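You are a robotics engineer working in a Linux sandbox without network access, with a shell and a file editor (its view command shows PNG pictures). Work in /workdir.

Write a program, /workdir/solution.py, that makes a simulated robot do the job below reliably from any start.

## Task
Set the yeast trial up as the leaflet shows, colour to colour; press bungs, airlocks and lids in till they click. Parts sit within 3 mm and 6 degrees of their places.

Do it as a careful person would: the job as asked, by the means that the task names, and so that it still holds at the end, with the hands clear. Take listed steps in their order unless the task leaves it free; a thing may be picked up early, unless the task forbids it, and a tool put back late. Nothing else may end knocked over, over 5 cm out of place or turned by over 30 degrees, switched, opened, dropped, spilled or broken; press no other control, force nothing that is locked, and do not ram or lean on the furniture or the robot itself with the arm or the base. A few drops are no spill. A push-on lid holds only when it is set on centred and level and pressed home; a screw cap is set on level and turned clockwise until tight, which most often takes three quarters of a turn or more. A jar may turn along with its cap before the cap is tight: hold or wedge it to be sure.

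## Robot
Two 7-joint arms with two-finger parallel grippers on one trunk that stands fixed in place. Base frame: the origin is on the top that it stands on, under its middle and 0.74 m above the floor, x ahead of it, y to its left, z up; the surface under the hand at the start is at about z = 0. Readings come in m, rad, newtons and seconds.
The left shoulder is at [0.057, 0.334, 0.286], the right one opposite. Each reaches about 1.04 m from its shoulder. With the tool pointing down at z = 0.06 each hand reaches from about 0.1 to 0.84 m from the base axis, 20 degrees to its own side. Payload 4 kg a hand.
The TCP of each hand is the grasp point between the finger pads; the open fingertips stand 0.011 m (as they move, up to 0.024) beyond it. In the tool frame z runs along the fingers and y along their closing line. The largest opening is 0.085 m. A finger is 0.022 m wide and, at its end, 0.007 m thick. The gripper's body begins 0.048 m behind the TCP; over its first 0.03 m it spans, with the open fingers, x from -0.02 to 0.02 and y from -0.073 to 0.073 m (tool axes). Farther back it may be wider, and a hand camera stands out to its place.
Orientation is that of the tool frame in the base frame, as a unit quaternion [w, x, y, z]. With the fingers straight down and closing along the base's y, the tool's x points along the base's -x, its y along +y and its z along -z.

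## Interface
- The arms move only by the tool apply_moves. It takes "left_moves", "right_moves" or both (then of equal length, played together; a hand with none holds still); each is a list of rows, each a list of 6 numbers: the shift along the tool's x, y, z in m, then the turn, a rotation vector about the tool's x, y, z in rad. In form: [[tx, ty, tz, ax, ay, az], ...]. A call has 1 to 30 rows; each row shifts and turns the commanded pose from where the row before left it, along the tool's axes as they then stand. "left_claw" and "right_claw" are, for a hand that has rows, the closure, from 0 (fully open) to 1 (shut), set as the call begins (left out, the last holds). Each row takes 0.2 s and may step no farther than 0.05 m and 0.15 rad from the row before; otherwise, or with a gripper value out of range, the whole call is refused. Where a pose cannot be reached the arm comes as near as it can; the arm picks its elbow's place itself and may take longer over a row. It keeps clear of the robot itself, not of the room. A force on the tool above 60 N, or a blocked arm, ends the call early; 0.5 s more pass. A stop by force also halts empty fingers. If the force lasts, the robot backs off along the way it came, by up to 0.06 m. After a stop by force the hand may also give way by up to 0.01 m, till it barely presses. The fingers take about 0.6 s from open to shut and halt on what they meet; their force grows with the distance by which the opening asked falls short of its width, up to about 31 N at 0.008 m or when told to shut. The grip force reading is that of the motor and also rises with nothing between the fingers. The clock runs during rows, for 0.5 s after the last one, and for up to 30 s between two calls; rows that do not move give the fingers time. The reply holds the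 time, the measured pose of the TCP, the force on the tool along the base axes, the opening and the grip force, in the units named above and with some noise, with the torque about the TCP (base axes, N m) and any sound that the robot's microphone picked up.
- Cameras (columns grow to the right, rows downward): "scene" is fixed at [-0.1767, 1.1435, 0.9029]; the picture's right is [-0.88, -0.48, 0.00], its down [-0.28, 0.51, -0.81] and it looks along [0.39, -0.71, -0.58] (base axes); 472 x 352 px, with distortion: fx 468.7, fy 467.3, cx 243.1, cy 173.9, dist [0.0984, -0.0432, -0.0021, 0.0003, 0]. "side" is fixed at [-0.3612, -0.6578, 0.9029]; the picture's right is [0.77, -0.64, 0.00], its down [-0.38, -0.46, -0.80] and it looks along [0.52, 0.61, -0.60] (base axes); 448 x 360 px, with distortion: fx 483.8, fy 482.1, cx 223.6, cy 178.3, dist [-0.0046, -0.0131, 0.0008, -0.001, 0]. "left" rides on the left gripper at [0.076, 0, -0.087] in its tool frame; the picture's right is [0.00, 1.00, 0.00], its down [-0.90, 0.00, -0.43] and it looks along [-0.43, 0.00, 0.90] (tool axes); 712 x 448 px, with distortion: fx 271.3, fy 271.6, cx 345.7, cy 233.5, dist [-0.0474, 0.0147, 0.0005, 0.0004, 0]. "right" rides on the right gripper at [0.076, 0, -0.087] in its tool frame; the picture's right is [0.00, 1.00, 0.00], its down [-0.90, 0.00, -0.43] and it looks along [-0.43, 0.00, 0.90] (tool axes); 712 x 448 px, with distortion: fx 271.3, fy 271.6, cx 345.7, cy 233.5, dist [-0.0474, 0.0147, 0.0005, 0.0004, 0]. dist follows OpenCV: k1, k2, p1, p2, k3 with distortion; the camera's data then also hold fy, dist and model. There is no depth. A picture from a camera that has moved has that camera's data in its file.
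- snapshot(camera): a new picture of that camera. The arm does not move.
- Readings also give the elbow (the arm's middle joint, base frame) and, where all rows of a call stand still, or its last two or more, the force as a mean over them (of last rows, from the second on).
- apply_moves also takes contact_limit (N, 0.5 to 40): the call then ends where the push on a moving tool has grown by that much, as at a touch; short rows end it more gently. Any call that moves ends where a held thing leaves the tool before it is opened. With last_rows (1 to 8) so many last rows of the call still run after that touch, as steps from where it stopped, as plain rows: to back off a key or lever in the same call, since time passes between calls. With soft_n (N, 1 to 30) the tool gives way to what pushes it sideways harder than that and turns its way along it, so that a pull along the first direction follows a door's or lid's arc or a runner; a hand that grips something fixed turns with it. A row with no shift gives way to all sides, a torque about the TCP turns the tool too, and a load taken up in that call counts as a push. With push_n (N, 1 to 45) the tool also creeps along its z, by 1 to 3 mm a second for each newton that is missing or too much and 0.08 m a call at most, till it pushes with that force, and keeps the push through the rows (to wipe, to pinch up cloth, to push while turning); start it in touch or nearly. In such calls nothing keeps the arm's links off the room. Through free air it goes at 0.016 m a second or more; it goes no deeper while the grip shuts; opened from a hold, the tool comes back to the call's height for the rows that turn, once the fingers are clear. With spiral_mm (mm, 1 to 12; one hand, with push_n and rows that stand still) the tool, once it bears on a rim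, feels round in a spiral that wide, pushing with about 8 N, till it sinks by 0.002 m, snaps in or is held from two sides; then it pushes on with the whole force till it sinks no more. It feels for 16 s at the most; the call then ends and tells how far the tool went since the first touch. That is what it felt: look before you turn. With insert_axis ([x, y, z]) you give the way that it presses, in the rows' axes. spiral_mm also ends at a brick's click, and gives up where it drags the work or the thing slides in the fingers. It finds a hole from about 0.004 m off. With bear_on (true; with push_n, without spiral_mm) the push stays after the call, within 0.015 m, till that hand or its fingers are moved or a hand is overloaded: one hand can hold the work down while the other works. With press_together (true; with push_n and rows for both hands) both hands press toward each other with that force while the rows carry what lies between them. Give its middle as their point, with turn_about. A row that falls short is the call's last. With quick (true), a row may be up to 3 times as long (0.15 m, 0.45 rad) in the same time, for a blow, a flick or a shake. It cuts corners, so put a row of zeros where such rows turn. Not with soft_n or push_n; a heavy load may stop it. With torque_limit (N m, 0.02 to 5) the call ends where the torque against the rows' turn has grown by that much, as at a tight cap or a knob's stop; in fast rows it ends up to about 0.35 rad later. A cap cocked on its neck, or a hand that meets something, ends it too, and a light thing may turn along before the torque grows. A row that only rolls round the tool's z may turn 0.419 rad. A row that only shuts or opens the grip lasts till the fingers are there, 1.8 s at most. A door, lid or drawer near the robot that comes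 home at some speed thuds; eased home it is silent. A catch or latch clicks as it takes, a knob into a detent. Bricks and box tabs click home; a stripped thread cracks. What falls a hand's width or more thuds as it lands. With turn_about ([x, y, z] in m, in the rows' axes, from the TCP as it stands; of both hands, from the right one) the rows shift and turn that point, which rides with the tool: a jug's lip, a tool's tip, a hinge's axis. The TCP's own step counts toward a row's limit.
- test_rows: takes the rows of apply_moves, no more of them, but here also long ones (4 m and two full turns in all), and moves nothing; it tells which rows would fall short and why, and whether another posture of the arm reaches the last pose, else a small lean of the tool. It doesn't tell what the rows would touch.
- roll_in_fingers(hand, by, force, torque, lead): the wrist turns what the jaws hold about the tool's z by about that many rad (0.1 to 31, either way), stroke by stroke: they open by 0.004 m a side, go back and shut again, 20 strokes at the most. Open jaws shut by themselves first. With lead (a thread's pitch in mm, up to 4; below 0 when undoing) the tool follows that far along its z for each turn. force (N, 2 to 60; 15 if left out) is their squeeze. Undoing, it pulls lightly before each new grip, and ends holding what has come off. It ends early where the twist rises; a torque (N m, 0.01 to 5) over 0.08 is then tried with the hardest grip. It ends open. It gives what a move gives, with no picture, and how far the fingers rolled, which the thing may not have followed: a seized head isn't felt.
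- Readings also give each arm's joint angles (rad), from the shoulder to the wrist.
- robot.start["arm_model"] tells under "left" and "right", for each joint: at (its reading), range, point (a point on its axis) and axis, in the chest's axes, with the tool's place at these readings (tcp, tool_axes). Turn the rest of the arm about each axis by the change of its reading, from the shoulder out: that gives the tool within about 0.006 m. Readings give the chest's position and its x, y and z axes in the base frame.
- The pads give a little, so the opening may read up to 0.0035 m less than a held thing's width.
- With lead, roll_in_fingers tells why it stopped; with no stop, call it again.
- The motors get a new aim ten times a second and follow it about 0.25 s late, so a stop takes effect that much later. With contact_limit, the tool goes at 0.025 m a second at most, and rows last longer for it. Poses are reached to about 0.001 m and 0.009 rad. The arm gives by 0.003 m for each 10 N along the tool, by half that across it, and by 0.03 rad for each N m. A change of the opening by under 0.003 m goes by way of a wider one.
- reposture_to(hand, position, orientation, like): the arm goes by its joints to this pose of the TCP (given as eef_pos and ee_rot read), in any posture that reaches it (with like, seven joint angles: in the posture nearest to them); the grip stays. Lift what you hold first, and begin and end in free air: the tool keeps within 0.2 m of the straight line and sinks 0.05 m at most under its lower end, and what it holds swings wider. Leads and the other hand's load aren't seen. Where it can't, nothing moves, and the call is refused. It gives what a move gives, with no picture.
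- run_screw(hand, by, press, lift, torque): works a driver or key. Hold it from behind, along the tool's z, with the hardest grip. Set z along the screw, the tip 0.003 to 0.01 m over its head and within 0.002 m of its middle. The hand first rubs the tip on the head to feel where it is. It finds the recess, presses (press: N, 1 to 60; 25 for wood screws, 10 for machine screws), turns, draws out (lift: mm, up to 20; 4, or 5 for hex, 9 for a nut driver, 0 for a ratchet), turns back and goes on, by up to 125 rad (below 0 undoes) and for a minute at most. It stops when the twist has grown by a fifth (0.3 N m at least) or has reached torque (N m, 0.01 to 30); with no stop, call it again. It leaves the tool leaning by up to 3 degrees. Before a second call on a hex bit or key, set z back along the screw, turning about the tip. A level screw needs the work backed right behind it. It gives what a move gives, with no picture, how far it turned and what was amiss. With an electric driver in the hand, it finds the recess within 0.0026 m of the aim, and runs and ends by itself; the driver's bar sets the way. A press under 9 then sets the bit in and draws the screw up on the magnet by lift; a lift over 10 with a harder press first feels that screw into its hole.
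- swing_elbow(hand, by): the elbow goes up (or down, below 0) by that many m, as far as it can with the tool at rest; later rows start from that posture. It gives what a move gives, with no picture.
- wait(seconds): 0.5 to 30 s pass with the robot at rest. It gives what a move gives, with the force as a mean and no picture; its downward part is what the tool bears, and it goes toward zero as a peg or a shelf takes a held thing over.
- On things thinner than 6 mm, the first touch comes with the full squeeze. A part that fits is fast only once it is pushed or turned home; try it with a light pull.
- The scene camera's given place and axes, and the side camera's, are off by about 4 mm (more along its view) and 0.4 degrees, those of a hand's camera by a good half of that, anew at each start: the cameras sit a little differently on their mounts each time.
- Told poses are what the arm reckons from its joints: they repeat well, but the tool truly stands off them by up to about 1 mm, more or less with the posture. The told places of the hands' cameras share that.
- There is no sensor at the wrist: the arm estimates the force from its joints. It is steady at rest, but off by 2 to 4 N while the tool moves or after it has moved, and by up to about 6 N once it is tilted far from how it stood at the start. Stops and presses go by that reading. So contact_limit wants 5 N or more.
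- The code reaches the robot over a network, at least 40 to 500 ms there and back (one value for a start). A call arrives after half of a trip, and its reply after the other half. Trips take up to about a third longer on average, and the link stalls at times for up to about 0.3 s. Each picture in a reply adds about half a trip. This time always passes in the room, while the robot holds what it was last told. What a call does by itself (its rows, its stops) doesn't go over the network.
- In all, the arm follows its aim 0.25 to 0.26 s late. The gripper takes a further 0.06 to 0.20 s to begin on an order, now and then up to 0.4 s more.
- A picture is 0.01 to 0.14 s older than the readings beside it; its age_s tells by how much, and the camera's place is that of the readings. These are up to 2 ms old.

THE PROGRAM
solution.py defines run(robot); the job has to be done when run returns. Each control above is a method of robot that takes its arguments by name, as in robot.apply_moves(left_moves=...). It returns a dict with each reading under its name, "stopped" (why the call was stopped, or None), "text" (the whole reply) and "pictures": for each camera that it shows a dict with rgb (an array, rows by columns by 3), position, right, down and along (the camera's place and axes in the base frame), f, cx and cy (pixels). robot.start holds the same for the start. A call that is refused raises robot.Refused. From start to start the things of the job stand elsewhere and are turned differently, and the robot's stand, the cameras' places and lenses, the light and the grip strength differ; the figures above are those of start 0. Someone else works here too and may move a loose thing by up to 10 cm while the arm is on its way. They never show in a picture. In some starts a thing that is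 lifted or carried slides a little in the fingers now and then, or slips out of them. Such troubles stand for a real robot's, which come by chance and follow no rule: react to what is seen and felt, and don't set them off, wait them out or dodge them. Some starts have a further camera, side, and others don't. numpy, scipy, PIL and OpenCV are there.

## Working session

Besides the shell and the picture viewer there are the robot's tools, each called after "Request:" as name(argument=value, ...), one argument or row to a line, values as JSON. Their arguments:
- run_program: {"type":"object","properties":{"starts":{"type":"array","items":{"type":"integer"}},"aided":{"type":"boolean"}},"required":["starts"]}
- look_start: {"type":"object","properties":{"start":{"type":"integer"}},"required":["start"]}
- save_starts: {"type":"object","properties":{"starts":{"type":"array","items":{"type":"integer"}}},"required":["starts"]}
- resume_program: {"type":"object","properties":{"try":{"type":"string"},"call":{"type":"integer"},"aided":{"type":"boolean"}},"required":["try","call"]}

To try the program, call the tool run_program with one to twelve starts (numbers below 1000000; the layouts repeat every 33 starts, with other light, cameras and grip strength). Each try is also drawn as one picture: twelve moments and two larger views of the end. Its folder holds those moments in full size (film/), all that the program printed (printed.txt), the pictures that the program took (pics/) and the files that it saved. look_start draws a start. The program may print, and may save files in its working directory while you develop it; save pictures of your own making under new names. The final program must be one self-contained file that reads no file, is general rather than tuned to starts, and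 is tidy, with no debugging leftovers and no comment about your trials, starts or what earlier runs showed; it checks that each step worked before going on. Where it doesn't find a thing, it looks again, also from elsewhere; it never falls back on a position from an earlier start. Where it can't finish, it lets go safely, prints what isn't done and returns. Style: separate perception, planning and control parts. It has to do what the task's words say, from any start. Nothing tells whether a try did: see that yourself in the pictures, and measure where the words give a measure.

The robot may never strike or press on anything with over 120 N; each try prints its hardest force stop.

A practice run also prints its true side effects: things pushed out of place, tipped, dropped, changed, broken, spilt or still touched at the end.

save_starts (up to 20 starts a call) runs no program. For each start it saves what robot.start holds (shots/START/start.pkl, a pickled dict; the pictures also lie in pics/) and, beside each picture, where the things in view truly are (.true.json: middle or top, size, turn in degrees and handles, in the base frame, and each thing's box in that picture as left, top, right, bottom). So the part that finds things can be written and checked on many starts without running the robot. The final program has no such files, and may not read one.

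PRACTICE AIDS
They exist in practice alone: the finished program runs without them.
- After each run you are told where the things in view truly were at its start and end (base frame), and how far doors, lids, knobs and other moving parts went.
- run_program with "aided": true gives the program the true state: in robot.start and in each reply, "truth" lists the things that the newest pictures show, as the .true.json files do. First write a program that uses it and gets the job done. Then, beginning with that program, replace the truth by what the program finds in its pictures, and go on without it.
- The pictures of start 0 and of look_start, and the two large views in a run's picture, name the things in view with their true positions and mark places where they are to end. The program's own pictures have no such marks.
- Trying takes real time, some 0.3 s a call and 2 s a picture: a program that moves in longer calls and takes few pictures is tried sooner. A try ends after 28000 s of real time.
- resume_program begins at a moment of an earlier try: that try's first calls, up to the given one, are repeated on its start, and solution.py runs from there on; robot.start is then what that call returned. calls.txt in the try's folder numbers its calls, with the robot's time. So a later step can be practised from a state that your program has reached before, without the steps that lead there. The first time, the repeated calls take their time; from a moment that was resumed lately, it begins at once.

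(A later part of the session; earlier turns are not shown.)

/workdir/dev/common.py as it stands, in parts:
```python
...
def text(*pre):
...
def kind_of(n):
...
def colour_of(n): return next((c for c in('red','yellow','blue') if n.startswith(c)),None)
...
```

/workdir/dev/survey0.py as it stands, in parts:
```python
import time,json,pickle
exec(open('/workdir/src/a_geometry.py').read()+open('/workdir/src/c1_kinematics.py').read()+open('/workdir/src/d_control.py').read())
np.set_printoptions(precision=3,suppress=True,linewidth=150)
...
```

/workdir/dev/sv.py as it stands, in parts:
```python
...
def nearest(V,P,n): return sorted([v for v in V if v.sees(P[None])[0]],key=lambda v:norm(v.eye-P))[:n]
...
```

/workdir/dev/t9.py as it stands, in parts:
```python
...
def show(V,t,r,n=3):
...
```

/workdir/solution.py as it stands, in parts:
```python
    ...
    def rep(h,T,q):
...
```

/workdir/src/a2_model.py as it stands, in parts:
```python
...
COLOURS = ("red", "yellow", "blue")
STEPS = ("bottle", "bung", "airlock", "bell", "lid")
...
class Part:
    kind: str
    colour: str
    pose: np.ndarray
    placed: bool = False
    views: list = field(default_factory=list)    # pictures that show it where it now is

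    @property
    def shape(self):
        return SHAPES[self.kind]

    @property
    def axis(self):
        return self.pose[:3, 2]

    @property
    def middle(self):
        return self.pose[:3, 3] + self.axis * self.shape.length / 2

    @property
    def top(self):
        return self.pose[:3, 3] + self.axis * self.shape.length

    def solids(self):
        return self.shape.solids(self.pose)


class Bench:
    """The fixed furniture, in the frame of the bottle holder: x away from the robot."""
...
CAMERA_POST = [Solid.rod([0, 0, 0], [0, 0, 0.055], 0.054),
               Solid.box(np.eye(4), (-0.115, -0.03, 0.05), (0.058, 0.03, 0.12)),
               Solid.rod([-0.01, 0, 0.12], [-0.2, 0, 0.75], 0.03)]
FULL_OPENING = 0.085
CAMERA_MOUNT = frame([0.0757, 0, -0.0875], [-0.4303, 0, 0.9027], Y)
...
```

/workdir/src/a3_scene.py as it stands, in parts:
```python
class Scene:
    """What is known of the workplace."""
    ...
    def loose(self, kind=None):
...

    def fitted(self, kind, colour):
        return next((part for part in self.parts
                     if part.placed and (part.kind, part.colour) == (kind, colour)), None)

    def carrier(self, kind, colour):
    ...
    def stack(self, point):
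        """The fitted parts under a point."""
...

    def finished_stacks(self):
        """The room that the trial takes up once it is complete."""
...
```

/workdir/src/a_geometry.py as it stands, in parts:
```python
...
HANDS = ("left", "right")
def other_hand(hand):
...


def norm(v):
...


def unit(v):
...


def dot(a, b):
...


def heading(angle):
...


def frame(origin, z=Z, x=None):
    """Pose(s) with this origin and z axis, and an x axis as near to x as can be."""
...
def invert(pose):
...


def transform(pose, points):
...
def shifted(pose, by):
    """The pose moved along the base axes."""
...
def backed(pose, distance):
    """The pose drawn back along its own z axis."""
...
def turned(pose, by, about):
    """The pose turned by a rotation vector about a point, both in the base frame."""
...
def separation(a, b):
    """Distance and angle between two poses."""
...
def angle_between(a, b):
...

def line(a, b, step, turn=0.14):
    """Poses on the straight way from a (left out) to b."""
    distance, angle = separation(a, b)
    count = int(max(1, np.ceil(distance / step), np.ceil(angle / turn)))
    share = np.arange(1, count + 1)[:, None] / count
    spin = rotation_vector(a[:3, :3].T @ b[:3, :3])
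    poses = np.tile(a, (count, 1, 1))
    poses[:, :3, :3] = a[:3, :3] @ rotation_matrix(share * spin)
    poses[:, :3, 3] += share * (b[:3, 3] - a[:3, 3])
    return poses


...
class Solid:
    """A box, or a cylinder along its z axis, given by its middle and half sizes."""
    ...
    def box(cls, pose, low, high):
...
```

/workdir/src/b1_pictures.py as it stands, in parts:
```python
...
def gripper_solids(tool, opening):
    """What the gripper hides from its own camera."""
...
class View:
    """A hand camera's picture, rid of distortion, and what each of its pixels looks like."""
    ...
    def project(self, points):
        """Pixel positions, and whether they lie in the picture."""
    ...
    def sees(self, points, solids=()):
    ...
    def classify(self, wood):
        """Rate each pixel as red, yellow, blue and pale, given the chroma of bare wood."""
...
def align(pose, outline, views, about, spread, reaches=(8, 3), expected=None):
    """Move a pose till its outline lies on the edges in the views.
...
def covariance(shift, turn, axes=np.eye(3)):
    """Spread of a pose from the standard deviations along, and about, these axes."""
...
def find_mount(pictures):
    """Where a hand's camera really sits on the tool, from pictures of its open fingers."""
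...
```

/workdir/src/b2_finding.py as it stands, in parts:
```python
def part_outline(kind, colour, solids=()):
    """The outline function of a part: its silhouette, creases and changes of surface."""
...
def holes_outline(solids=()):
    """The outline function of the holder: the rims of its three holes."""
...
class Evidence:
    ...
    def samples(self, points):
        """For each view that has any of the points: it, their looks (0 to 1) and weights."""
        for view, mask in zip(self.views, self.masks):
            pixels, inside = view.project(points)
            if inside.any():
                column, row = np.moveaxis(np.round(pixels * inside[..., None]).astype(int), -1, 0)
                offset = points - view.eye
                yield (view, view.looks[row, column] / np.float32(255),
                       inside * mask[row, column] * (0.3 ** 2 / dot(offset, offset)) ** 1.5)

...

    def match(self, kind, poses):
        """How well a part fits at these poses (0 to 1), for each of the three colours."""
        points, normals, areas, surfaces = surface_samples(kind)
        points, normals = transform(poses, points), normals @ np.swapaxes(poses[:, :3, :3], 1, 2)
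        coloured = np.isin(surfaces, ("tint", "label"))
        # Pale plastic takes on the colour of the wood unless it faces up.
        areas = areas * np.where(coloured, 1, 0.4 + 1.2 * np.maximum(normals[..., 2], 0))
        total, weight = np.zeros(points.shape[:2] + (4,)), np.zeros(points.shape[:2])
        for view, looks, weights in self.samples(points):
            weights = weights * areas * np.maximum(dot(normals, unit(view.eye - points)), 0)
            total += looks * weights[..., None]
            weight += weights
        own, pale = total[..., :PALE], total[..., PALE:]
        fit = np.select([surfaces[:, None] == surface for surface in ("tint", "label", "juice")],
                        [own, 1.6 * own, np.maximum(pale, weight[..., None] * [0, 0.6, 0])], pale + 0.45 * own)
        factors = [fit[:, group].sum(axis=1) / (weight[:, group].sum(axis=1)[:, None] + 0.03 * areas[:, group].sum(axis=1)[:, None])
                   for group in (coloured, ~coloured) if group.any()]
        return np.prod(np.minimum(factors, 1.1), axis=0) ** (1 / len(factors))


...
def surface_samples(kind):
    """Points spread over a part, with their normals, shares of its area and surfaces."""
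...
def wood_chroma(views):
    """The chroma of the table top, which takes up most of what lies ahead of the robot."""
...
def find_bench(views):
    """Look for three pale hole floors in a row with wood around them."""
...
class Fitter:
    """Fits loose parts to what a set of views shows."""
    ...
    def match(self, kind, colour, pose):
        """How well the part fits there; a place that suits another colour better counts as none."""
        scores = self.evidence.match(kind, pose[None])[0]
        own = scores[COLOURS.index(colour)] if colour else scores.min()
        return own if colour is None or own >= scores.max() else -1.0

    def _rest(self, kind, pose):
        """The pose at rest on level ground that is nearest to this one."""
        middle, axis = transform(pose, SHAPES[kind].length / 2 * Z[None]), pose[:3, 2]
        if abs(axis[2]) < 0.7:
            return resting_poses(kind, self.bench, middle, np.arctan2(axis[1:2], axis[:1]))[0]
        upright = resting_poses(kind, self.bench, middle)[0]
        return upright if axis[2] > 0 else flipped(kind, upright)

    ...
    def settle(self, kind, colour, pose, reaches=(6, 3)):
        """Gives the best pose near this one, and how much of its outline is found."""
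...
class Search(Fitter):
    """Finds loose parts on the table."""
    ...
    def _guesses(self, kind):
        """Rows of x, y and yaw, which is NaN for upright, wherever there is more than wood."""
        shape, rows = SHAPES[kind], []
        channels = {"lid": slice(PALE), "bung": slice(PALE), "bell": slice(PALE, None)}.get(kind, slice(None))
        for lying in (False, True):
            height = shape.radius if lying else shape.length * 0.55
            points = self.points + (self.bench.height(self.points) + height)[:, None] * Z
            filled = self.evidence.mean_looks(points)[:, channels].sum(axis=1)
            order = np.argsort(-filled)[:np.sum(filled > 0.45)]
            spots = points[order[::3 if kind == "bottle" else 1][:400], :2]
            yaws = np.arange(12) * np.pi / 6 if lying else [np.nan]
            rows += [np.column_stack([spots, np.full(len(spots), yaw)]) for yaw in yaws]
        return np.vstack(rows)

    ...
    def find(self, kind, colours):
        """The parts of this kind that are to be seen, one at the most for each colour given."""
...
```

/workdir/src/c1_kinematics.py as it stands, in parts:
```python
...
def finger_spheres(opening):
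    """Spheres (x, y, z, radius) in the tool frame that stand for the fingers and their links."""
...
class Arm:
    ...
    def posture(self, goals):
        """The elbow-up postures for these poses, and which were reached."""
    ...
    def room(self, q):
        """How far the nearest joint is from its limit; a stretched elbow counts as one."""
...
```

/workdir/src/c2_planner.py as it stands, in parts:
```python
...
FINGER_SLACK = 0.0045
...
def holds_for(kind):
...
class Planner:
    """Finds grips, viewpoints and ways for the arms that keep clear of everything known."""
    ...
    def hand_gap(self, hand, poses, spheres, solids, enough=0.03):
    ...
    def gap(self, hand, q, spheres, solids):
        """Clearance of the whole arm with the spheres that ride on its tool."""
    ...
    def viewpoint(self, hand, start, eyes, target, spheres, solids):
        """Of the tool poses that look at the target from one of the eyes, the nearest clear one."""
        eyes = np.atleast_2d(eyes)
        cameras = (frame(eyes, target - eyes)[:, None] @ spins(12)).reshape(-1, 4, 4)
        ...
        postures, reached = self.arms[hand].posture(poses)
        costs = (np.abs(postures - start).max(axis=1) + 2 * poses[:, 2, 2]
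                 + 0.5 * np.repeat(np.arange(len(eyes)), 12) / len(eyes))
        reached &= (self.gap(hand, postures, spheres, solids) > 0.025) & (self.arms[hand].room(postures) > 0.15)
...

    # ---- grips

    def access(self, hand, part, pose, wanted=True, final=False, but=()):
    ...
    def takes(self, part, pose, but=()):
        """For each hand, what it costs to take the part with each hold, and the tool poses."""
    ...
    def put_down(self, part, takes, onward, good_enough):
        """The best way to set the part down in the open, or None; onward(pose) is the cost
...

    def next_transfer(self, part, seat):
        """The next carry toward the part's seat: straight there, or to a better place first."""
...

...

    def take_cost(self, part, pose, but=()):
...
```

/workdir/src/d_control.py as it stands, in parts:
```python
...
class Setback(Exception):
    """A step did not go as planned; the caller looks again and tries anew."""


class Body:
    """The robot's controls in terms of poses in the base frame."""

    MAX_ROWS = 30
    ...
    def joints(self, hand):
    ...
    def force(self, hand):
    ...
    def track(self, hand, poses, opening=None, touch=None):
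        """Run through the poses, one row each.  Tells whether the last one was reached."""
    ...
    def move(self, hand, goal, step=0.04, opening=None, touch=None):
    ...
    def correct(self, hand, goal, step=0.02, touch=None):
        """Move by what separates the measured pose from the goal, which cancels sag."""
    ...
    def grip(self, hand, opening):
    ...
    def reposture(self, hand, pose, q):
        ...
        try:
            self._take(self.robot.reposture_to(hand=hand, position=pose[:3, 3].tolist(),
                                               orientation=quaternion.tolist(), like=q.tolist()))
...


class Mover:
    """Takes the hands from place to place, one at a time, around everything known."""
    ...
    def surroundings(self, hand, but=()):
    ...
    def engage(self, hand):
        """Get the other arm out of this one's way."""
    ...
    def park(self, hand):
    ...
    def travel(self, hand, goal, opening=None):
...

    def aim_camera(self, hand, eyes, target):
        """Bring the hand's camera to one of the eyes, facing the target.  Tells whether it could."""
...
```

View /workdir/dev/a.png

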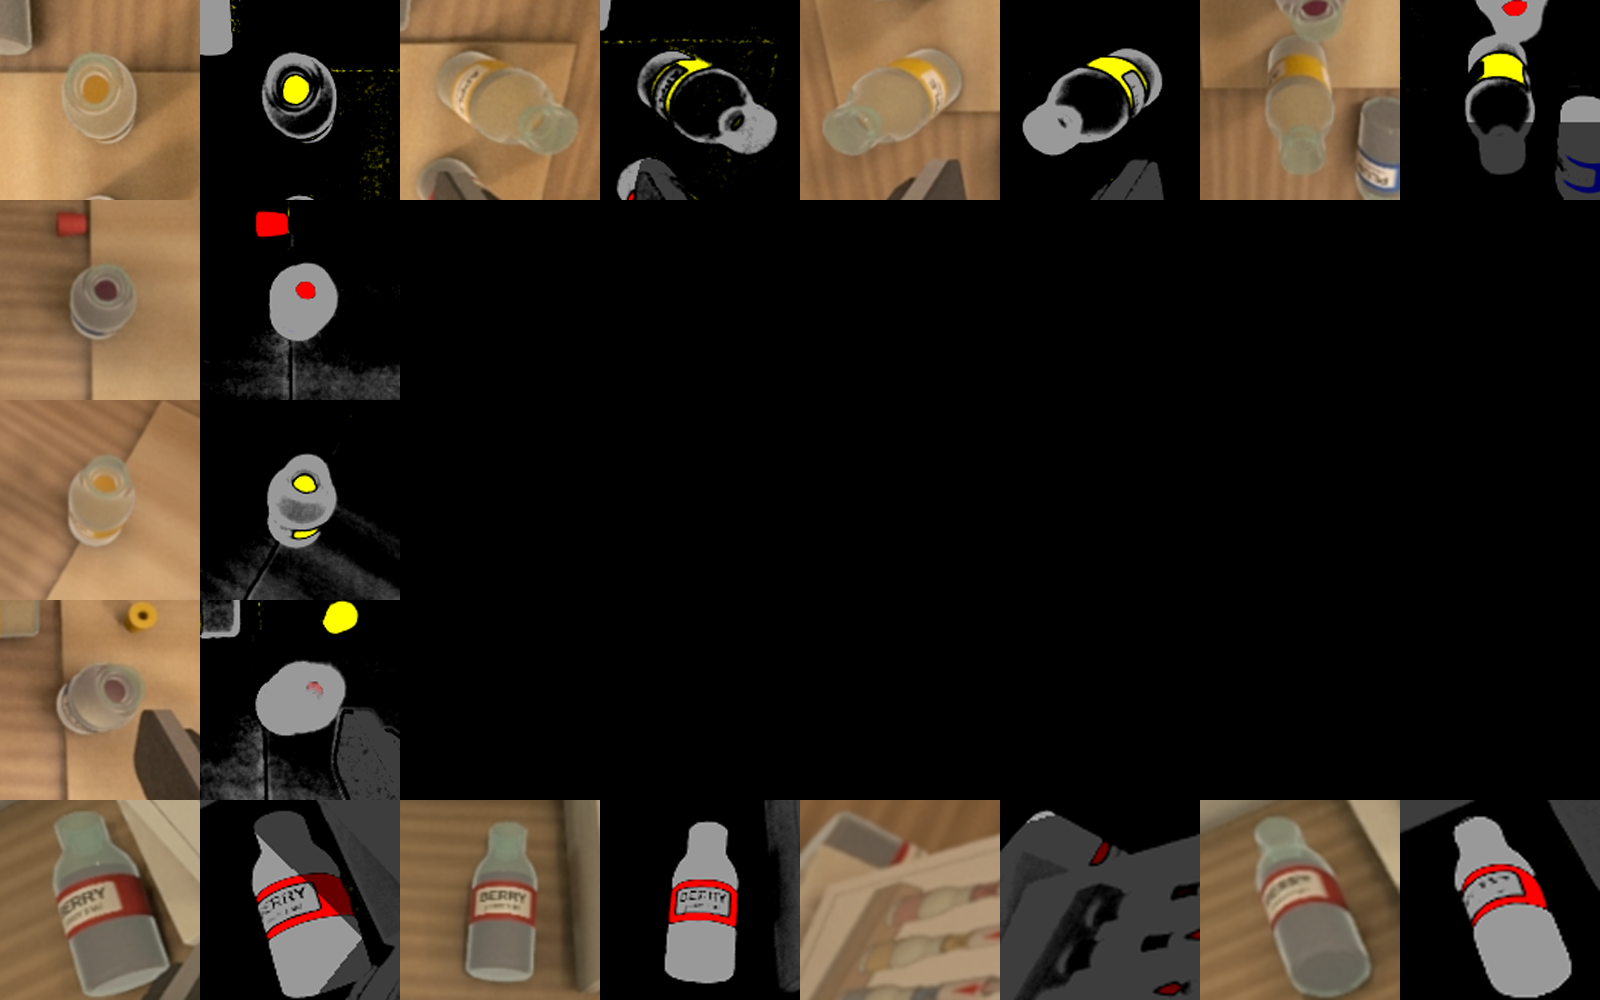

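```bash
cd /workdir; python3 - <<'E'
p='/workdir/src/b2_finding.py'; s=open(p).read()
s=s.replace('''            order = np.argsort(-filled)[:np.sum(filled > 0.45)]
            spots = points[order[::3 if kind == "bottle" else 1][:400], :2]
''','''            spots = points[filled > 0.45, :2][::3 if kind == "bottle" else 1]
''')
s=s.replace("height = shape.radius if lying else shape.length * 0.55","height = shape.radius if lying else shape.length * 0.85")
s=s.replace("[own, 1.6 * own,","[own, 2 * own,").replace("(0.3 ** 2 / dot(offset, offset)) ** 1.5)","0.3 ** 2 / dot(offset, offset))")
s=s.replace('''        own = scores[COLOURS.index(colour)] if colour else scores.min()''','''        own = scores[COLOURS.index(colour)] if colour else scores.min()''')
open(p,'w').write(s)
p='/workdir/src/c2_planner.py'; s=open(p).read()
s=s.replace('''        """Of the tool poses that look at the target from one of the eyes, the nearest clear one."""''','''        """Of the tool poses that look at the target from one of the eyes, a near and clear one
        that has the picture's long side along the table."""''')
s=s.replace('''costs = (np.abs(postures - start).max(axis=1) + 2 * poses[:, 2, 2]
                 + 0.5 * np.repeat(np.arange(len(eyes)), 12) / len(eyes))''','''costs = (0.3 * np.abs(postures - start).max(axis=1) + poses[:, 2, 2] - 3 * np.abs(poses[:, 1, 1])
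                 + 0.5 * np.repeat(np.arange(len(eyes)), 12) / len(eyes))''')
s=s.rstrip()+'''

    def widest_opening(self, hand, part, tool, width, stack=()):
        """How far the fingers may open around the part at this tool pose and on the way to it."""
        solids = self.surroundings(hand, (part, *stack))[2:]
        floor = self.scene.solids()[:2]
        way = np.array([backed(tool, back) for back in (0, 0.015, 0.03, 0.06, self.HOVER)])
        for slack in (0.012, 0.009, 0.0065):
            fingers = finger_spheres(min(FULL_OPENING, width + 2 * slack))
            if self.hand_gap(hand, way, fingers, solids).min() > 0.006 and self.hand_gap(hand, tool, fingers, floor) > 0.002:
                return min(FULL_OPENING, width + 2 * slack)
        return width + 2 * FINGER_SLACK

    def way_out(self, hand, part, pose, tool, width):
        """The tool poses by which a part at this pose is lifted clear: straight up if there is room."""
        solids = self.surroundings(hand, (part,))[2:]
        spheres = np.vstack([HAND_SPHERES, finger_spheres(width), part.shape.spheres(invert(tool) @ pose)])
        lifted = shifted(tool, self.LIFT * Z)
        ways = [np.array([shifted(tool, rise * Z) for rise in (self.LIFT, 0.02, 0.04, 0.06)]),
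                np.array([backed(lifted, back) for back in (0, 0.02, 0.045, 0.07)])]
        return max(ways, key=lambda way: self.hand_gap(hand, way[1:], spheres, solids, 0.008).min())


'''
open(p,'w').write(s)
p='/workdir/src/a_geometry.py'; s=open(p).read()
s=s.replace('''def line(a, b''','''def motion(old, new, point):
    """The least motion that takes a point on the z axis of one pose, and that axis, to the other's."""
    start, end = (transform(pose, point[None])[0] for pose in (old, new))
    turn = unit(np.cross(old[:3, 2], new[:3, 2])) * angle_between(old[:3, 2], new[:3, 2])
    return shifted(turned(np.eye(4), turn, start), end - start)


def line(a, b''')
open(p,'w').write(s)
E
cat > src/b3_eyes.py <<'E'
def read_holder(views, bench, solids):
    """The colours of the labels on the holder's front, from the left."""
    patch = np.array([(-0.0465, y, z) for y in np.linspace(-0.03, 0.03, 13) for z in np.linspace(0.02, 0.042, 6)])
    seen = np.zeros((3, 3))
    for index, view in itertools.product(range(3), views):
        points = transform(bench.pose, patch + (1 - index) * Bench.HOLE_PITCH * Y)
        facing = -unit(view.eye - points[0]) @ bench.pose[:3, 0]
        column, row = np.round(view.project(points[view.sees(points, solids)])[0]).astype(int).T
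        seen[index] += max(facing - 0.15, 0) * view.looks[row, column, :PALE].sum(axis=0) / (255 * len(patch))
    # Labels that are hidden leave the order that the leaflet shows, which is that of COLOURS.
    order = max(itertools.permutations(range(3)), key=lambda order: (seen + 0.02 * np.eye(3))[range(3), order].sum())
    return tuple(COLOURS[k] for k in order)


class Eyes:
    """Takes pictures with the hand cameras and keeps the scene up to date with them."""

    SEARCH_ORDER = ("bottle", "airlock", "lid", "bung", "bell")

    def __init__(self, body, arms, scene):
        self.body, self.arms, self.scene = body, arms, scene
        self.mounts, self.wood = {}, {}

    def shot(self, hand):
        """A picture, the tool pose that goes with it, and what of the robot is in its way."""
        picture, other = self.body.picture(hand), other_hand(hand)
        tool = frame(picture["position"], picture["along"], picture["right"]) @ invert(CAMERA_MOUNT)
        tool[:3, 3] = self.body.pose(hand)[:3, 3]
        occluders = (gripper_solids(tool, self.body.opening(hand)) + CAMERA_POST
                     + [arm.column() for arm in self.arms.values()]
                     + self.arms[other].solids(self.body.joints(other))
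                     + self.arms[hand].solids(self.body.joints(hand))[:1])
        return picture, tool, occluders

    def calibrate(self, hand, shots):
        """Find the camera's true place and its colour cast from shots with open fingers."""
        mount, support = find_mount([picture for picture, _, _ in shots])
        self.mounts[hand] = mount if support > 0.3 else CAMERA_MOUNT
        self.wood[hand] = wood_chroma([View(picture, tool @ mount, occluders) for picture, tool, occluders in shots])

    def view(self, hand, shot=None):
        picture, tool, occluders = shot or self.shot(hand)
        view = View(picture, tool @ self.mounts[hand], occluders)
        view.tool = tool
        view.classify(self.wood[hand])
        return view

    def discover(self, views, around=None, radius=1.0):
        """Search the views for the parts that are missing, and add those that are found."""
        search = Search(views, self.scene.bench, self.scene.parts, around, radius)
        for kind in self.SEARCH_ORDER:
            if self.scene.missing(kind):
                self.scene.parts += search.find(kind, self.scene.missing(kind))

    def vanished(self, view, but=()):
        """The loose parts that this view should show and doesn't."""
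        gone = []
        for part in self.scene.loose():
            if part in but or norm(part.middle - view.eye) > 0.4:
                continue
            others = [other for other in self.scene.parts if other is not part]
            fitter = Fitter([view], self.scene.bench, [other for other in others if norm(other.middle - view.eye) < 0.5])
            if fitter.evidence.visible(part.kind, part.pose) > 0.6 and not fitter.confirms(part):
                gone.append(part)
        return gone

    def refit(self, part, view):
        """Fit a loose part anew with a closer view.  Tells whether it is still about there."""
        others = [other for other in self.scene.parts if other is not part and norm(other.middle - part.middle) < 0.25]
        pose, support = Fitter([view], self.scene.bench, others).settle(part.kind, part.colour, part.pose, (14, 6, 3))
        if support < 0.3:
            return False
        shift = norm(Part(part.kind, part.colour, pose).middle - part.middle)
        part.views = [view] + (part.views[:13] if shift < 0.005 else [])
        fitter = Fitter(part.views, self.scene.bench, others)
        part.pose, support = fitter.settle(part.kind, part.colour, pose, (4, 3))
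        return support > 0.3 and fitter.match(part.kind, part.colour, part.pose) > 0.3

    def in_hand(self, part, view, expected):
        """The pose on the tool of the part between the fingers, or None if it isn't seen.
        The pads centre it and leave it free to slide along them and to swing."""
        outline, tool = part_outline(part.kind, part.colour), view.tool
        expected = tool @ expected
        pivot = np.clip((tool[:3, 3] - expected[:3, 3]) @ expected[:3, 2], 0, part.shape.length) * Z
        spread = covariance([0.004, 0.0004, 0.003], [0.01, 0.12, 0.01], tool[:3, :3])
        pose, support = align(expected, outline, [view], pivot, spread, (8, 4, 2))
        if support < 0.55:
            slid = [shifted(turned(expected, swing * tool[:3, 1], tool[:3, 3]), along * expected[:3, 2] + across * tool[:3, 0])
                    for swing in (-0.25, 0, 0.25) for along in (-0.008, 0, 0.008) for across in (-0.005, 0, 0.005)]
            fits = [align(start, outline, [view], pivot, spread, (10, 4, 2)) for start in slid]
            pose, support = max(fits + [(pose, support + 0.03)], key=lambda fit: fit[1])
        self.support = support
        return invert(tool) @ pose if support > 0.25 else None

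    def refit_stack(self, part, views, hiding=()):
        """Measure the topmost part of a stack.  Gives the share of its outline that is found."""
        hiding = [*hiding, self.scene.bench.holder, *(solid for other in self.scene.parts
                                                      if other.placed and other is not part and other.kind != "bell"
                                                      for solid in other.solids())]
        top = part.shape.length * Z
        expected = frame(part.top * [1, 1, 0] + (Bench.HOLE_FLOOR + part.shape.seat) * Z)
        spread = covariance([0.003, 0.003, 0.001], [0.015, 0.015, 0.015])
        outline = part_outline(part.kind, part.colour, hiding)
        pose, support = align(part.pose, outline, views, top, spread, (8, 4, 2), expected)
        if support > 0.25:
            part.pose = pose
        return support

    def refit_holder(self, views, hiding):
        """The holder's pose as these views have it, which is how their hand has to go."""
        bench = self.scene.bench
        hiding = [*hiding, *(solid for part in self.scene.parts if part.placed for solid in part.solids())]
        pose, support = align(bench.pose, holes_outline(hiding), views, Bench.HOLDER_TOP * Z,
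                              covariance([0.002, 0.002, 0.001], [1e-5, 1e-5, 0.005]), (6, 3, 2))
        self.support = support
        return pose if support > 0.25 else bench.pose


E
python3 - <<'E'
p='/workdir/src/b2_finding.py'; s=open(p).read()
s=s.replace('''    def match(self, kind, poses):
''','''    def visible(self, kind, pose):
        """The largest share of a part that any of the views would show."""
        points = transform(pose, surface_samples(kind)[0])
        return max((np.mean(weights > 0) for _, _, weights in self.samples(points)), default=0.0)

    def match(self, kind, poses):
''')
s=s.replace('''    def _rest(self''','''    def confirms(self, part):
        """Whether the part shows in the views, within a few millimetres of where it is known."""
        if self.match(part.kind, part.colour, part.pose) > 0.55:
            return True
        pose, support = self.settle(part.kind, part.colour, part.pose)
        return support > 0.33 and norm(Part(part.kind, part.colour, pose).middle - part.middle) < 0.008

    def _rest(self''')
open(p,'w').write(s)
p='/workdir/src/a3_scene.py'; s=open(p).read()
s=s.replace('''    def fitted(self, kind, colour):
        return next((part for part in self.parts
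                     if part.placed and (part.kind, part.colour) == (kind, colour)), None)
''','''    def missing(self, kind):
        """The colours of the parts of this kind whose place isn't known; bells have none."""
        known = [part.colour for part in self.parts if part.kind == kind]
        return [None] * (3 - len(known)) if kind == "bell" else [colour for colour in COLOURS if colour not in known]

    def fitted(self, kind, colour):
        return next((part for part in self.parts if (part.kind, part.placed) == (kind, colour)), None)
''')
open(p,'w').write(s)
p='/workdir/src/a2_model.py'; s=open(p).read()
s=s.replace("    placed: bool = False\n","    placed: str = None                           # the colour of the stack that it is fitted into\n")
open(p,'w').write(s)
E
cat > src/e_job.py <<'E'
# =============================================================================
# The job
# =============================================================================


class Stuck(Exception):
    """A step can't be done."""


class Job:
    # Eyes and the points that they look at, for the first look over the table.
    SURVEY = {"right": [(0.30, -0.62, 0.22), (0.46, -0.46, 0.46), (0.29, -0.32, 0.2), (0.46, -0.2, 0.46),
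                        (0.26, -0.08, 0.22), (0.42, 0.02, 0.40)],
              "left": [(0.30, 0.66, 0.26), (0.47, 0.58, 0.49), (0.30, 0.42, 0.22), (0.46, 0.32, 0.46),
                       (0.26, 0.16, 0.22)]}
    SURVEY_HEIGHT = 0.41
    TRIES = 7

    def __init__(self, robot):
        self.body, self.scene = Body(robot), Scene()
        arms = {hand: Arm(robot.start, hand) for hand in HANDS}
        self.eyes = Eyes(self.body, arms, self.scene)
        self.planner = Planner(arms, self.scene)
        self.mover = Mover(self.body, self.planner)
        self.hands = Hands(self.mover, self.eyes)

    def work(self):
        self.survey()
        self.clear_the_way()
        for kind in STEPS:
            for colour in self.order_for(kind):
                self.fit(kind, colour)

    # ---- looking for things

    def shots_from(self, hand, sights):
        """Take a picture for each (eye, target) that the hand can get to."""
        shots = []
        for eye, target in sights:
            eyes = np.array(eye) + [[0, 0, 0], [0, 0, 0.05], [0.05, 0, 0.03], [-0.05, 0, 0.03], [-0.1, 0, 0.08]]
            try:
                if self.mover.aim_camera(hand, eyes, np.array(target)):
                    shots.append(self.eyes.shot(hand))
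            except Setback:
                continue
        return shots

    def survey(self):
        scene, views = self.scene, []
        for hand, stations in self.SURVEY.items():
            shots = self.shots_from(hand, [((x, y, self.SURVEY_HEIGHT), (aim, y, 0)) for x, y, aim in stations])
            if not shots:
                raise Stuck(f"the {hand} hand can't get a view of the table")
            self.eyes.calibrate(hand, shots)
            views += [self.eyes.view(hand, shot) for shot in shots]
        scene.bench = find_bench(views)
        for y in (0.0, 0.25, -0.25):
            if scene.bench is None:
                views += self.views_of(np.array([0.38, y, 0]), 0.4)
                scene.bench = find_bench(views)
        if scene.bench is None:
            raise Stuck("the bottle holder isn't to be seen")
        front = transform(scene.bench.pose, np.array([[-0.2, 0.06, 0.33], [-0.07, 0, 0]]))
        scene.ghosts = [Solid.box(scene.bench.pose, (-0.3, -0.6, 0), (0.3, 0.6, 0.16))]
        views += [self.eyes.view("left", shot) for shot in self.shots_from("left", [front])]
        scene.ghosts = []
        self.eyes.discover(views)
        scene.order = read_holder(views, scene.bench, [solid for part in scene.parts for solid in part.solids()])
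        if self.lacking():
            self.search_table(views)

    def lacking(self):
        return any(self.scene.missing(kind) for kind in STEPS)

    def views_of(self, point, height=0.36, turn=0.0):
        """Views of the surroundings of a point from three sides."""
        hand = "left" if point[1] > 0 else "right"
        target = point * [1, 1, 0]
        eyes = [target + 0.11 * heading(np.array(angle + turn)) + height * Z for angle in (1.2, np.pi, -1.2)]
        return [self.eyes.view(hand, shot) for shot in self.shots_from(hand, [(eye, target) for eye in eyes])]

    def search_near(self, point):
        """Look for the missing parts around a point, and then all over the table."""
        views = self.views_of(point)
        self.eyes.discover(views, point, 0.25)
        if self.lacking():
            self.search_table(views)

    def search_table(self, views):
        spots = transform(self.scene.bench.pose, np.array([(x, y, 0) for y in (0.45, 0.15, -0.15, -0.45) for x in (0.07, -0.17)]))
        for k, spot in enumerate(spots):
            new = self.views_of(spot, 0.38, 0.5 * k)
            self.eyes.discover(new + sorted(views, key=lambda view: norm(view.eye - spot))[:3], spot, 0.28)
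            if not self.lacking():
                break

    def loose_part(self, kind, colour):
        """The part for this stack; of the bells, the nearest."""
        for searched in (False, True):
            parts = [part for part in self.scene.loose(kind) if part.colour in (colour, None)]
            if parts:
                return min(parts, key=lambda part: norm(part.middle - self.scene.mouth(kind, colour)))
            if not searched:
                self.search_table([])
        raise Stuck(f"the {kind} for the {colour} bottle isn't to be found")

    # ---- the steps

    def order_for(self, kind):
        """The middle stack first, while there is most room; so, too, a bottle that lies."""
        lying = [part.colour for part in self.scene.loose(kind) if kind == "bottle" and part.axis[2] < 0.5]
        return sorted((self.scene.order[index] for index in (1, 0, 2)), key=lambda colour: colour not in lying)

    def clear_the_way(self):
        """Move into the open those parts that would be out of reach once the bottles stand."""
        scene, holder = self.scene, self.scene.bench.holder
        for part in sorted(scene.loose(), key=lambda part: part.kind == "airlock"):
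            if part.kind == "bottle" or part not in scene.parts or holder.distance(part.middle) > 0.09:
                continue
            earlier = [other for other in scene.parts if STEPS.index(other.kind) <= STEPS.index(part.kind)]
            scene.ghosts = scene.finished_stacks()
            later = self.planner.take_cost(part, part.pose, earlier)
            scene.ghosts = []
            if later > 2.5 and self.planner.take_cost(part, part.pose) < later - 1:
                self.move_aside(part)

    def move_aside(self, part):
        for _ in range(3):
            transfer = self.planner.put_down(part, self.planner.takes(part, part.pose), lambda pose: 0, 3)
            if transfer is None or self.attempt(part, transfer) or part not in self.scene.parts:
                return

    def fit(self, kind, colour):
        for _ in range(self.TRIES):
            part = self.loose_part(kind, colour)
            transfer = self.planner.next_transfer(part, self.scene.seat(kind, colour))
            if transfer is None:
                self.make_room(part)
            else:
                self.attempt(part, transfer, colour)
            if part.placed:
                return
        raise Stuck(f"the {kind} for the {colour} bottle won't go in")

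    def make_room(self, part):
        """Move aside the loose neighbour that keeps the fingers from this part."""
        neighbours = sorted((other for other in self.scene.loose() if other is not part and
                             norm(other.middle - part.middle) < 0.16), key=lambda other: norm(other.middle - part.middle))
        for count, other in enumerate(neighbours, 1):
            if np.isfinite(self.planner.take_cost(part, part.pose, neighbours[:count])):
                return self.move_aside(other)
        self.scene.parts.remove(part)
        self.search_near(part.middle)

    def attempt(self, part, transfer, colour=None):
        """Carry out a transfer.  After a setback, free the hand and look again.  Tells which."""
        try:
            self.hands.take(part, transfer)
            if transfer.final:
                self.hands.fit(part, transfer, colour)
            else:
                self.hands.set_down(part, transfer)
            return True
        except Setback as setback:
            self.note(setback)
            lost = self.hands.recover(transfer.hand) + list(setback.lost)
            self.scene.parts = [other for other in self.scene.parts if other not in lost]
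            if lost:
                self.search_near(lost[0].middle)
            return False

    def note(self, setback):
        print(f"Trying again: {setback}.")

    def finish(self):
        """Let go of what is held, get the hands clear, and tell what is left undone."""
        for hand in HANDS:
            try:
                self.hands.recover(hand)
                if hand not in self.mover.parked:
                    self.mover.park(hand)
            except Setback as setback:
                print(f"The {hand} hand stays where it is: {setback}.")
        undone = [f"{colour} {kind}" for kind in STEPS for colour in COLOURS if not self.scene.fitted(kind, colour)]
        print("Not done: " + ", ".join(undone) if undone else "The trial is set up.")


def run(robot):
    job = Job(robot)
    try:
        job.work()
    except (Stuck, Setback, robot.Refused) as reason:
        print(f"Giving up: {reason}.")
    job.finish()
E
cat > src/d2_hands.py <<'E'
class Hands:
    """The skills: taking a part, fitting it and setting it down, each under the hand's camera."""

    # For each kind: how far past its seat the tool is sent to press it home; 0 if it doesn't click.
    PRESS = {"bottle": 0, "bung": 0.003, "airlock": 0.003, "bell": 0, "lid": 0.005}

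    def __init__(self, mover, eyes):
        self.mover, self.eyes = mover, eyes
        self.body, self.planner, self.scene = mover.body, mover.planner, eyes.scene

    def _go(self, hand, goal, step=0.03, touch=None):
        if not self.body.move(hand, goal, step, touch=touch):
            self._check_grip(hand)
            raise Setback("the hand was stopped")

    def _check_grip(self, hand):
        if hand in self.mover.loads and self.body.opening(hand) < 0.0035:
            raise Setback("the part has slipped out")

    # ---- taking

    def take(self, part, transfer):
        hand, body, middle = transfer.hand, self.body, part.shape.length / 2 * Z
        opening = self.planner.widest_opening(hand, part, transfer.take, transfer.width)
        planned, tool = part.pose, transfer.take
        self.mover.engage(hand)
        self.mover.travel(hand, backed(tool, Planner.HOVER), opening)
        for back in (0.035, 0.012):
            view = self.eyes.view(hand)
            gone = self.eyes.vanished(view, [part]) + ([] if self.eyes.refit(part, view) else [part])
            if gone:
                raise Setback("a part has been moved", gone)
            tool = motion(planned, part.pose, middle) @ transfer.take
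            distance, angle = separation(tool, transfer.take)
            if distance > 0.008 or angle > 0.2:
                raise Setback("the part lies otherwise than was planned for")
            self._go(hand, backed(tool, back), 0.02 if back > 0.02 else 0.008, None if back > 0.02 else 10)
        if not body.correct(hand, tool, 0.004, touch=10):
            raise Setback("the fingers met something", [part])
        self.before_grip(part)
        width = body.grip(hand, 0)
        if not transfer.width - 0.006 < width < transfer.width + 0.004:
            body.grip(hand, opening)
            raise Setback("the fingers missed the part", [part])
        tool = body.pose(hand)
        held = invert(tool) @ part.pose
        held = frame(held[:3, 3] * [1, 0, 1], held[:3, 2] * [1, 0, 1])
        self.mover.loads[hand] = part, held
        if not body.track(hand, self.planner.way_out(hand, part, tool @ held, body.aim[hand], width)):
            self._check_grip(hand)
            raise Setback("the part won't lift")
        self._look_in_hand(hand)

    def before_grip(self, part):
        pass

    def _look_in_hand(self, hand):
        """Check that the part is still held and measure how.  Gives the view."""
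        self._check_grip(hand)
        part, held = self.mover.loads[hand]
        view = self.eyes.view(hand)
        held = self.eyes.in_hand(part, view, held)
        if held is None:
            raise Setback("the part doesn't show between the fingers")
        self.mover.loads[hand] = part, held
        part.pose = view.tool @ held
        view.occluders += part.solids()
        return view

    def _tool_for(self, hand, goal, planned):
        """The tool pose near the planned one that brings the held part to the goal."""
        return motion(planned @ self.mover.loads[hand][1], goal, np.zeros(3)) @ planned

    def _let_go(self, hand, stack=()):
        """Open the fingers and draw them off the part."""
        body = self.body
        part, held = self.mover.loads.pop(hand)
        part.pose, part.views = body.pose(hand) @ held, []
        opening = self.planner.widest_opening(hand, part, body.pose(hand), body.opening(hand) + 0.001, stack)
        body.grip(hand, opening)
        if not body.track(hand, [backed(body.aim[hand], back) for back in (0.01, 0.025, 0.05, 0.075)]):
            raise Setback("the hand was stopped as it drew back")

    # ---- setting down

    def set_down(self, part, transfer):
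        hand, body = transfer.hand, self.body
        tool = self._tool_for(hand, transfer.goal, transfer.leave)
        self.mover.travel(hand, self.planner.way_out(hand, part, transfer.goal, tool, transfer.width)[-1])
        gone = self.eyes.vanished(self._look_in_hand(hand), [part])
        if gone:
            raise Setback("a part has been moved", gone)
        tool = self._tool_for(hand, transfer.goal, transfer.leave)
        way = self.planner.way_out(hand, part, transfer.goal, tool, transfer.width)
        if not body.track(hand, way[::-1]):
            raise Setback("the hand was stopped")
        body.correct(hand, shifted(tool, -0.0005 * Z), 0.0015, touch=6)
        self._check_grip(hand)
        self._let_go(hand)
        if not self.eyes.refit(part, self.eyes.view(hand)):
            raise Setback("the part didn't stay where it was put", [part])

    # ---- fitting

    def fit(self, part, transfer, colour):
        hand, body, scene = transfer.hand, self.body, self.scene
        shape, carrier = part.shape, scene.carrier(part.kind, colour)
        above = shifted(self._tool_for(hand, scene.seat(part.kind, colour), transfer.leave), (shape.depth + 0.035) * Z)
        self.mover.travel(hand, above)
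        views = [self._look_in_hand(hand)]
        aside = self.planner.step_aside(hand, above, self.mover.spheres(hand), self.mover.surroundings(hand))
        if aside is not None:
            self._go(hand, aside)
            views.append(self._look_in_hand(hand))
        for miss in self.OFFSETS:
            mouth = self._find_mouth(part, colour, views)
            seat = frame(mouth - shape.depth * Z)
            self._go(hand, shifted(self._tool_for(hand, seat, transfer.leave), (shape.depth + 0.018) * Z))
            views = views[:2] + [self._look_in_hand(hand)]
            mouth = self._find_mouth(part, colour, views)
            across = unit(transfer.leave[:3, 1] * [1, 1, 0])
            seat = frame(mouth - shape.depth * Z + miss[0] * np.cross(across, Z) + miss[1] * across)
            if self._insert(hand, part, self._tool_for(hand, seat, transfer.leave)):
                break
            self._go(hand, shifted(self._tool_for(hand, seat, transfer.leave), (shape.depth + 0.035) * Z), 0.01)
            views = [self._look_in_hand(hand)]
        else:
            raise Setback(f"the {part.kind} won't go in")
        self._let_go(hand, scene.stack(mouth))
        part.pose, part.placed = frame(mouth * [1, 1, 0] + (Bench.HOLE_FLOOR + shape.seat) * Z), colour
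        self.check_fitted(hand, part, carrier)

    OFFSETS = np.array([(0, 0), (0, 0), (1.2, 0), (-1.2, 0), (0, 1), (0, -1), (2.4, 0), (-2.4, 0)]) / 1000

    def check_fitted(self, hand, part, carrier):
        self.eyes.support = self.eyes.refit_stack(part, [self.eyes.view(hand)])

    def _find_mouth(self, part, colour, views):
        scene = self.scene
        if part.kind == "bottle":
            holder = self.eyes.refit_holder(views, [])
            return transform(holder @ invert(scene.bench.pose), scene.mouth(part.kind, colour)[None])[0]
        carrier = scene.carrier(part.kind, colour)
        self.eyes.support = self.eyes.refit_stack(carrier, views)
        return carrier.top

    def _insert(self, hand, part, home):
        """Lower the held part till the tool is at home, and press.  Tells whether it went in."""
        body, depth, press = self.body, part.shape.depth, self.PRESS[part.kind]

        def height():
            self._check_grip(hand)
            return body.pose(hand)[2, 3] - home[2, 3]
        self._go(hand, shifted(home, (depth + 0.004) * Z), 0.006)
        self._check_grip(hand)
        self.mover.steady(hand, shifted(home, (depth + 0.004) * Z))
        self.before_probe(part)
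        body.sounds.clear()
        body.shift(hand, (depth - 0.004 - height()) * Z, 0.002)
        if height() > depth - 0.002:
            return False
        body.shift(hand, -(height() + (press or -0.002 * (part.kind == "bottle"))) * Z, 0.003, touch=22 if press else 9)
        if part.kind == "bottle":
            body.shift(hand, -0.005 * Z, 0.001, touch=6)
        for _ in range(2 if press else 0):
            if "snap" not in body.sounds and height() < 0.004:
                body.shift(hand, -0.002 * Z, 0.001)
        self.after_press(part, height())
        done = "snap" in body.sounds and "pop" not in body.sounds if press else height() < 0.004
        body.move(hand, shifted(body.aim[hand], (body.pose(hand)[2, 3] - body.aim[hand][2, 3]) * Z))
        return done

    def before_probe(self, part):
        pass

    def after_press(self, part, height):
        pass

    # ---- after a setback

    def recover(self, hand):
        """Free the hand and draw it back.  Gives the parts whose place is no longer known."""
        body = self.body
        if hand not in self.mover.loads:
            self.mover.withdraw(hand)
            return []
        part = self.mover.loads[hand][0]
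        if body.opening(hand) > 0.0035:
            for _ in range(2):
                try:
                    self.mover.withdraw(hand)
                    transfer = self.planner.unload(hand, *self.mover.loads[hand], body.opening(hand))
                    if transfer:
                        self.set_down(part, transfer)
                        return []
                except Setback:
                    if hand not in self.mover.loads or body.opening(hand) < 0.0035:
                        break
        if hand in self.mover.loads:
            part.pose = body.pose(hand) @ self.mover.loads.pop(hand)[1]
            body.grip(hand, 0.05)
        return [part]


E
python3 - <<'E'
p='/workdir/src/d_control.py'; s=open(p).read()
s=s.replace('''the caller looks again and tries anew."""
''','''the caller looks again and tries anew."""

    def __init__(self, reason, lost=()):
        super().__init__(reason)
        self.lost = lost    # the parts that are not where they were thought to be
''')
s=s.replace('''    def aim_camera(''','''    def steady(self, hand, goal):
        """Work the measured pose onto the goal, against friction in the joints."""
        for _ in range(4):
            distance, angle = separation(self.body.pose(hand), goal)
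            if distance < 0.0004 and angle < 0.012:
                break
            self.body.correct(hand, goal)

    def withdraw(self, hand):
        """If the hand is close to something, draw it back or up, whichever leads into the open."""
        pose, spheres, solids = self.body.aim[hand], self.spheres(hand), self.surroundings(hand)
        if self.planner.hand_gap(hand, pose, spheres, solids) < 0.015:
            distances = (0.01, 0.025, 0.045, 0.07)
            ways = [np.array([shifted(pose, distance * way) for distance in distances]) for way in (Z, -pose[:3, 2])]
            self.body.track(hand, max(ways[::1 if hand in self.loads else -1],
                                      key=lambda way: self.planner.hand_gap(hand, way, spheres, solids, 0.005).sum()))

    def aim_camera(''')
open(p,'w').write(s)
p='/workdir/src/c2_planner.py'; s=open(p).read()
s=s.replace('''    # ---- grips
''','''    def step_aside(self, hand, tool, spheres, solids):
        """A clear pose nearby from which the camera looks past the held part at what is under it."""
        camera = (tool @ CAMERA_MOUNT)[:3, 3] - tool[:3, 3]
        for share in (1, 0.6):
            pose = shifted(tool, share * (-0.05 * unit(camera * [1, 1, 0]) + 0.015 * Z))
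            postures, reached = self.arms[hand].posture(line(tool, pose, 0.02))
            if reached.all() and self.arms[hand].room(postures).min() > 0.1 and self.gap(hand, postures, spheres, solids).min() > 0.012:
                return pose
        return None

    # ---- grips
''')
s=s.replace('''    def next_transfer(''','''    def unload(self, hand, part, held, width):
        """A way to set down the part in the hand, by the known hold that is most like its own."""
        holds, own = holds_for(part.kind), invert(held)
        unlike = (norm(holds.poses[:, 2, :3] - own[2, :3]) + 30 * np.abs(holds.poses[:, 2, 3] - own[2, 3]))
        costs = np.where(unlike <= np.sort(unlike)[3], unlike, np.inf)
        return self.put_down(part, {hand: (costs, holds.poses)}, lambda pose: 0, 3)

    def next_transfer(''')
open(p,'w').write(s)
E
cat > dev/wrap.py <<'E'
# development wrapper: runs the sources with logging
import sys,os
os.environ['OPENBLAS_NUM_THREADS']='1'
sys.path.insert(0,'/workdir/dev')
from common import text,time,pickle,kind_of,colour_of,true_axes
import linecache,traceback
_t=text(); linecache.cache['<src>']=(len(_t),None,_t.splitlines(True),'<src>'); exec(compile(_t,'<src>','exec'))
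cv2.setNumThreads(1)
exec(open('/workdir/dev/hooks.py').read())
E
cat > dev/hooks.py <<'E'
_run=run; ST=dict(truth=None,n=0,shot=0,job=None)
LOG=open('log.txt','w') if os.getcwd()!='/workdir' else sys.stdout
def log(*a):
    j=ST['job']; print(f"{j.body.readings['time_s']:6.1f} #{ST['n']}" if j else '',*a,file=LOG,flush=True)
def mm(v): return (np.array(v)*1000).round(1).tolist()
class Spy:
    def __init__(s,r): s.r=r; s.start=r.start; s.Refused=r.Refused
    def __getattr__(s,name):
        def f(**k):
            ST['n']+=1; rep=getattr(s.r,name)(**k)
            if rep.get('truth'): ST['truth']=rep['truth']
            if rep.get('stopped'): log('  STOPPED',name,rep['stopped'])
            for l in rep['text'].splitlines():
                if l.startswith('heard'): log('  ',l)
            return rep
        return f
def true_of(kind,colour,near):
    c=[t for t in ST['truth'] or [] if kind_of(t['name'])==kind and (kind=='bell' or colour_of(t['name'])==colour)]
    return min(c,key=lambda t:norm(np.array(t['centre'])-near)) if c else None
def err(p):
    t=true_of(p.kind,p.colour,p.middle)
    return f"err{mm(p.middle-t['centre'])} tilt{np.degrees(np.arccos(np.clip(p.axis[2],-1,1))):.0f}/{t['tilt']}" if t else f"at{mm(p.middle)} tilt{np.degrees(np.arccos(np.clip(p.axis[2],-1,1))):.0f}"
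def nm(p): return f'{(p.colour or "-")[0]}-{p.kind}'
def hook(cls,name,after=None,before=None):
    f=getattr(cls,name)
    def g(self,*a,**k):
        if before: before(self,*a,**k)
        r=f(self,*a,**k)
        if after: after(self,r,*a,**k)
        return r
    setattr(cls,name,g)
def _shot(s,r,hand):
    p=dict(r[0]); p['rgb']=cv2.imencode('.jpg',p['rgb'],[cv2.IMWRITE_JPEG_QUALITY,97,cv2.IMWRITE_JPEG_SAMPLING_FACTOR,0x111111])[1]; j=ST['job']
    rec=dict(n=ST['n'],hand=hand,pic=p,tool=r[1],occ=[(o.pose,o.half,o.round) for o in r[2]],truth=ST['truth'],mount=s.mounts.get(hand),wood=s.wood.get(hand),width=s.body.opening(hand),
        bench=s.scene.bench and s.scene.bench.pose,parts=[(q.kind,q.colour,q.pose,q.placed) for q in s.scene.parts],load=[(q.kind,q.colour,h) for q,h in j.mover.loads.values()])
    with open('shots.pkl','ab') as f: pickle.dump(rec,f)
hook(Eyes,'shot',_shot)
hook(Eyes,'calibrate',lambda s,r,h,sh:log('mount',h,len(sh),mm(s.mounts[h][:3,3]-CAMERA_MOUNT[:3,3]),s.wood[h].round(2)))
def _disc(s,r,views,*a):
    log('discover',len(views),[f'{nm(p)} {err(p)} m{p.score:.2f} s{p.support:.2f}' for p in s.scene.parts if p not in ST['old']],'MISSING',[(k,s.scene.missing(k)) for k in STEPS if s.scene.missing(k)])
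hook(Eyes,'discover',_disc,lambda s,*a:ST.update(old=list(s.scene.parts)))
hook(Eyes,'refit',lambda s,r,p,v:log('  refit',nm(p),r,err(p)))
hook(Eyes,'vanished',lambda s,r,*a:r and log('  VANISHED',[nm(p)+err(p) for p in r]))
def _inh(s,r,p,v,e):
    log('  hand',nm(p),f's{s.support:.2f}',*(() if r is None else ('d',mm((r-e)[:3,3]),f'{np.degrees(np.cross(e[:3,2],r[:3,2])[1]):.1f}deg',err(Part(p.kind,p.colour,v.tool@r)))))
hook(Eyes,'in_hand',_inh)
hook(Eyes,'refit_stack',lambda s,r,p,v,*a:log('  stack',nm(p),len(v),f's{r:.2f}','top',mm(p.top),err(p)))
hook(Eyes,'refit_holder',lambda s,r,*a:log('  holder',f's{s.support:.2f}',mm(r[:3,3])))
def _att(s,p,t,c=None):
    H=invert(p.pose)@t.take; log(f"== {nm(p)} {t.hand} {'FIT '+str(c) if t.final else 'DOWN'} c{t.cost:.1f} phi{np.degrees(np.arctan2(-H[2,0],-H[2,2])):.0f} h{H[2,3]*1000:.0f} lean{np.degrees(np.arccos(-t.take[2,2])):.0f} w{t.width*1000:.0f}",mm(p.middle),f'cpu{time.process_time():.0f}')
hook(Job,'attempt',None,_att)
Job.note=lambda s,e:(log('SETBACK',e,[nm(p) for p in e.lost]),ST.setdefault('sb',[]).append(f"{e}@{ST['n']}"))
hook(Body,'grip',lambda s,r,h,o:o==0 and log('  grip',mm(r)))
hook(Body,'reposture',lambda s,r,h,*a:log('  reposture',h,r))
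hook(Hands,'_insert',lambda s,r,h,p,home:(log('  insert',nm(p),r,'off',mm(s.body.pose(h)[:3,3]-home[:3,3]),'F',s.body.force(h).round(0).tolist()),r or ST.setdefault('sb',[]).append('blocked '+p.kind)))
hook(Mover,'steady',lambda s,r,h,g:log('  steady',mm(s.body.pose(h)[:3,3]-g[:3,3])))
Hands.after_press=lambda s,p,h:log('  pressed h',mm(h),'lag',mm([s.body.pose(k)[2,3]-s.body.aim[k][2,3] for k in s.mover.loads]),[s.body.force(k).round(0).tolist() for k in s.mover.loads])
hook(Job,'__init__',lambda s,r,rb:ST.update(job=s))
hook(Job,'survey',lambda s,r:log('bench',mm(s.scene.bench.pose[:3,3]),s.scene.order))
def run(robot):
    t0=time.time()
    try: _run(Spy(robot))
    except Exception: traceback.print_exc(file=LOG); print(traceback.format_exc()[-600:])
    print(f'wall{time.time()-t0:.0f} cpu{time.process_time():.0f}',ST.get('sb',''))
E
ls src; cp dev/wrap.py solution.py; python3 -c "import solution"; python3 -c "
import sys; sys.path.insert(0,'dev'); from common import *; import re; print(re.findall(r'^class (\w+)',text(),re.M))"
```

```text
a2_model.py
a3_scene.py
a_geometry.py
b1_pictures.py
b2_finding.py
b3_eyes.py
c1_kinematics.py
c2_planner.py
d2_hands.py
d_control.py
e_job.py
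['Solid', 'Shape', 'Part', 'Bench', 'Scene', 'View', 'Evidence', 'Fitter', 'Search', 'Eyes', 'Arm', 'Holds', 'Transfer', 'Planner', 'Setback', 'Body', 'Mover', 'Hands', 'Stuck', 'Job']
```

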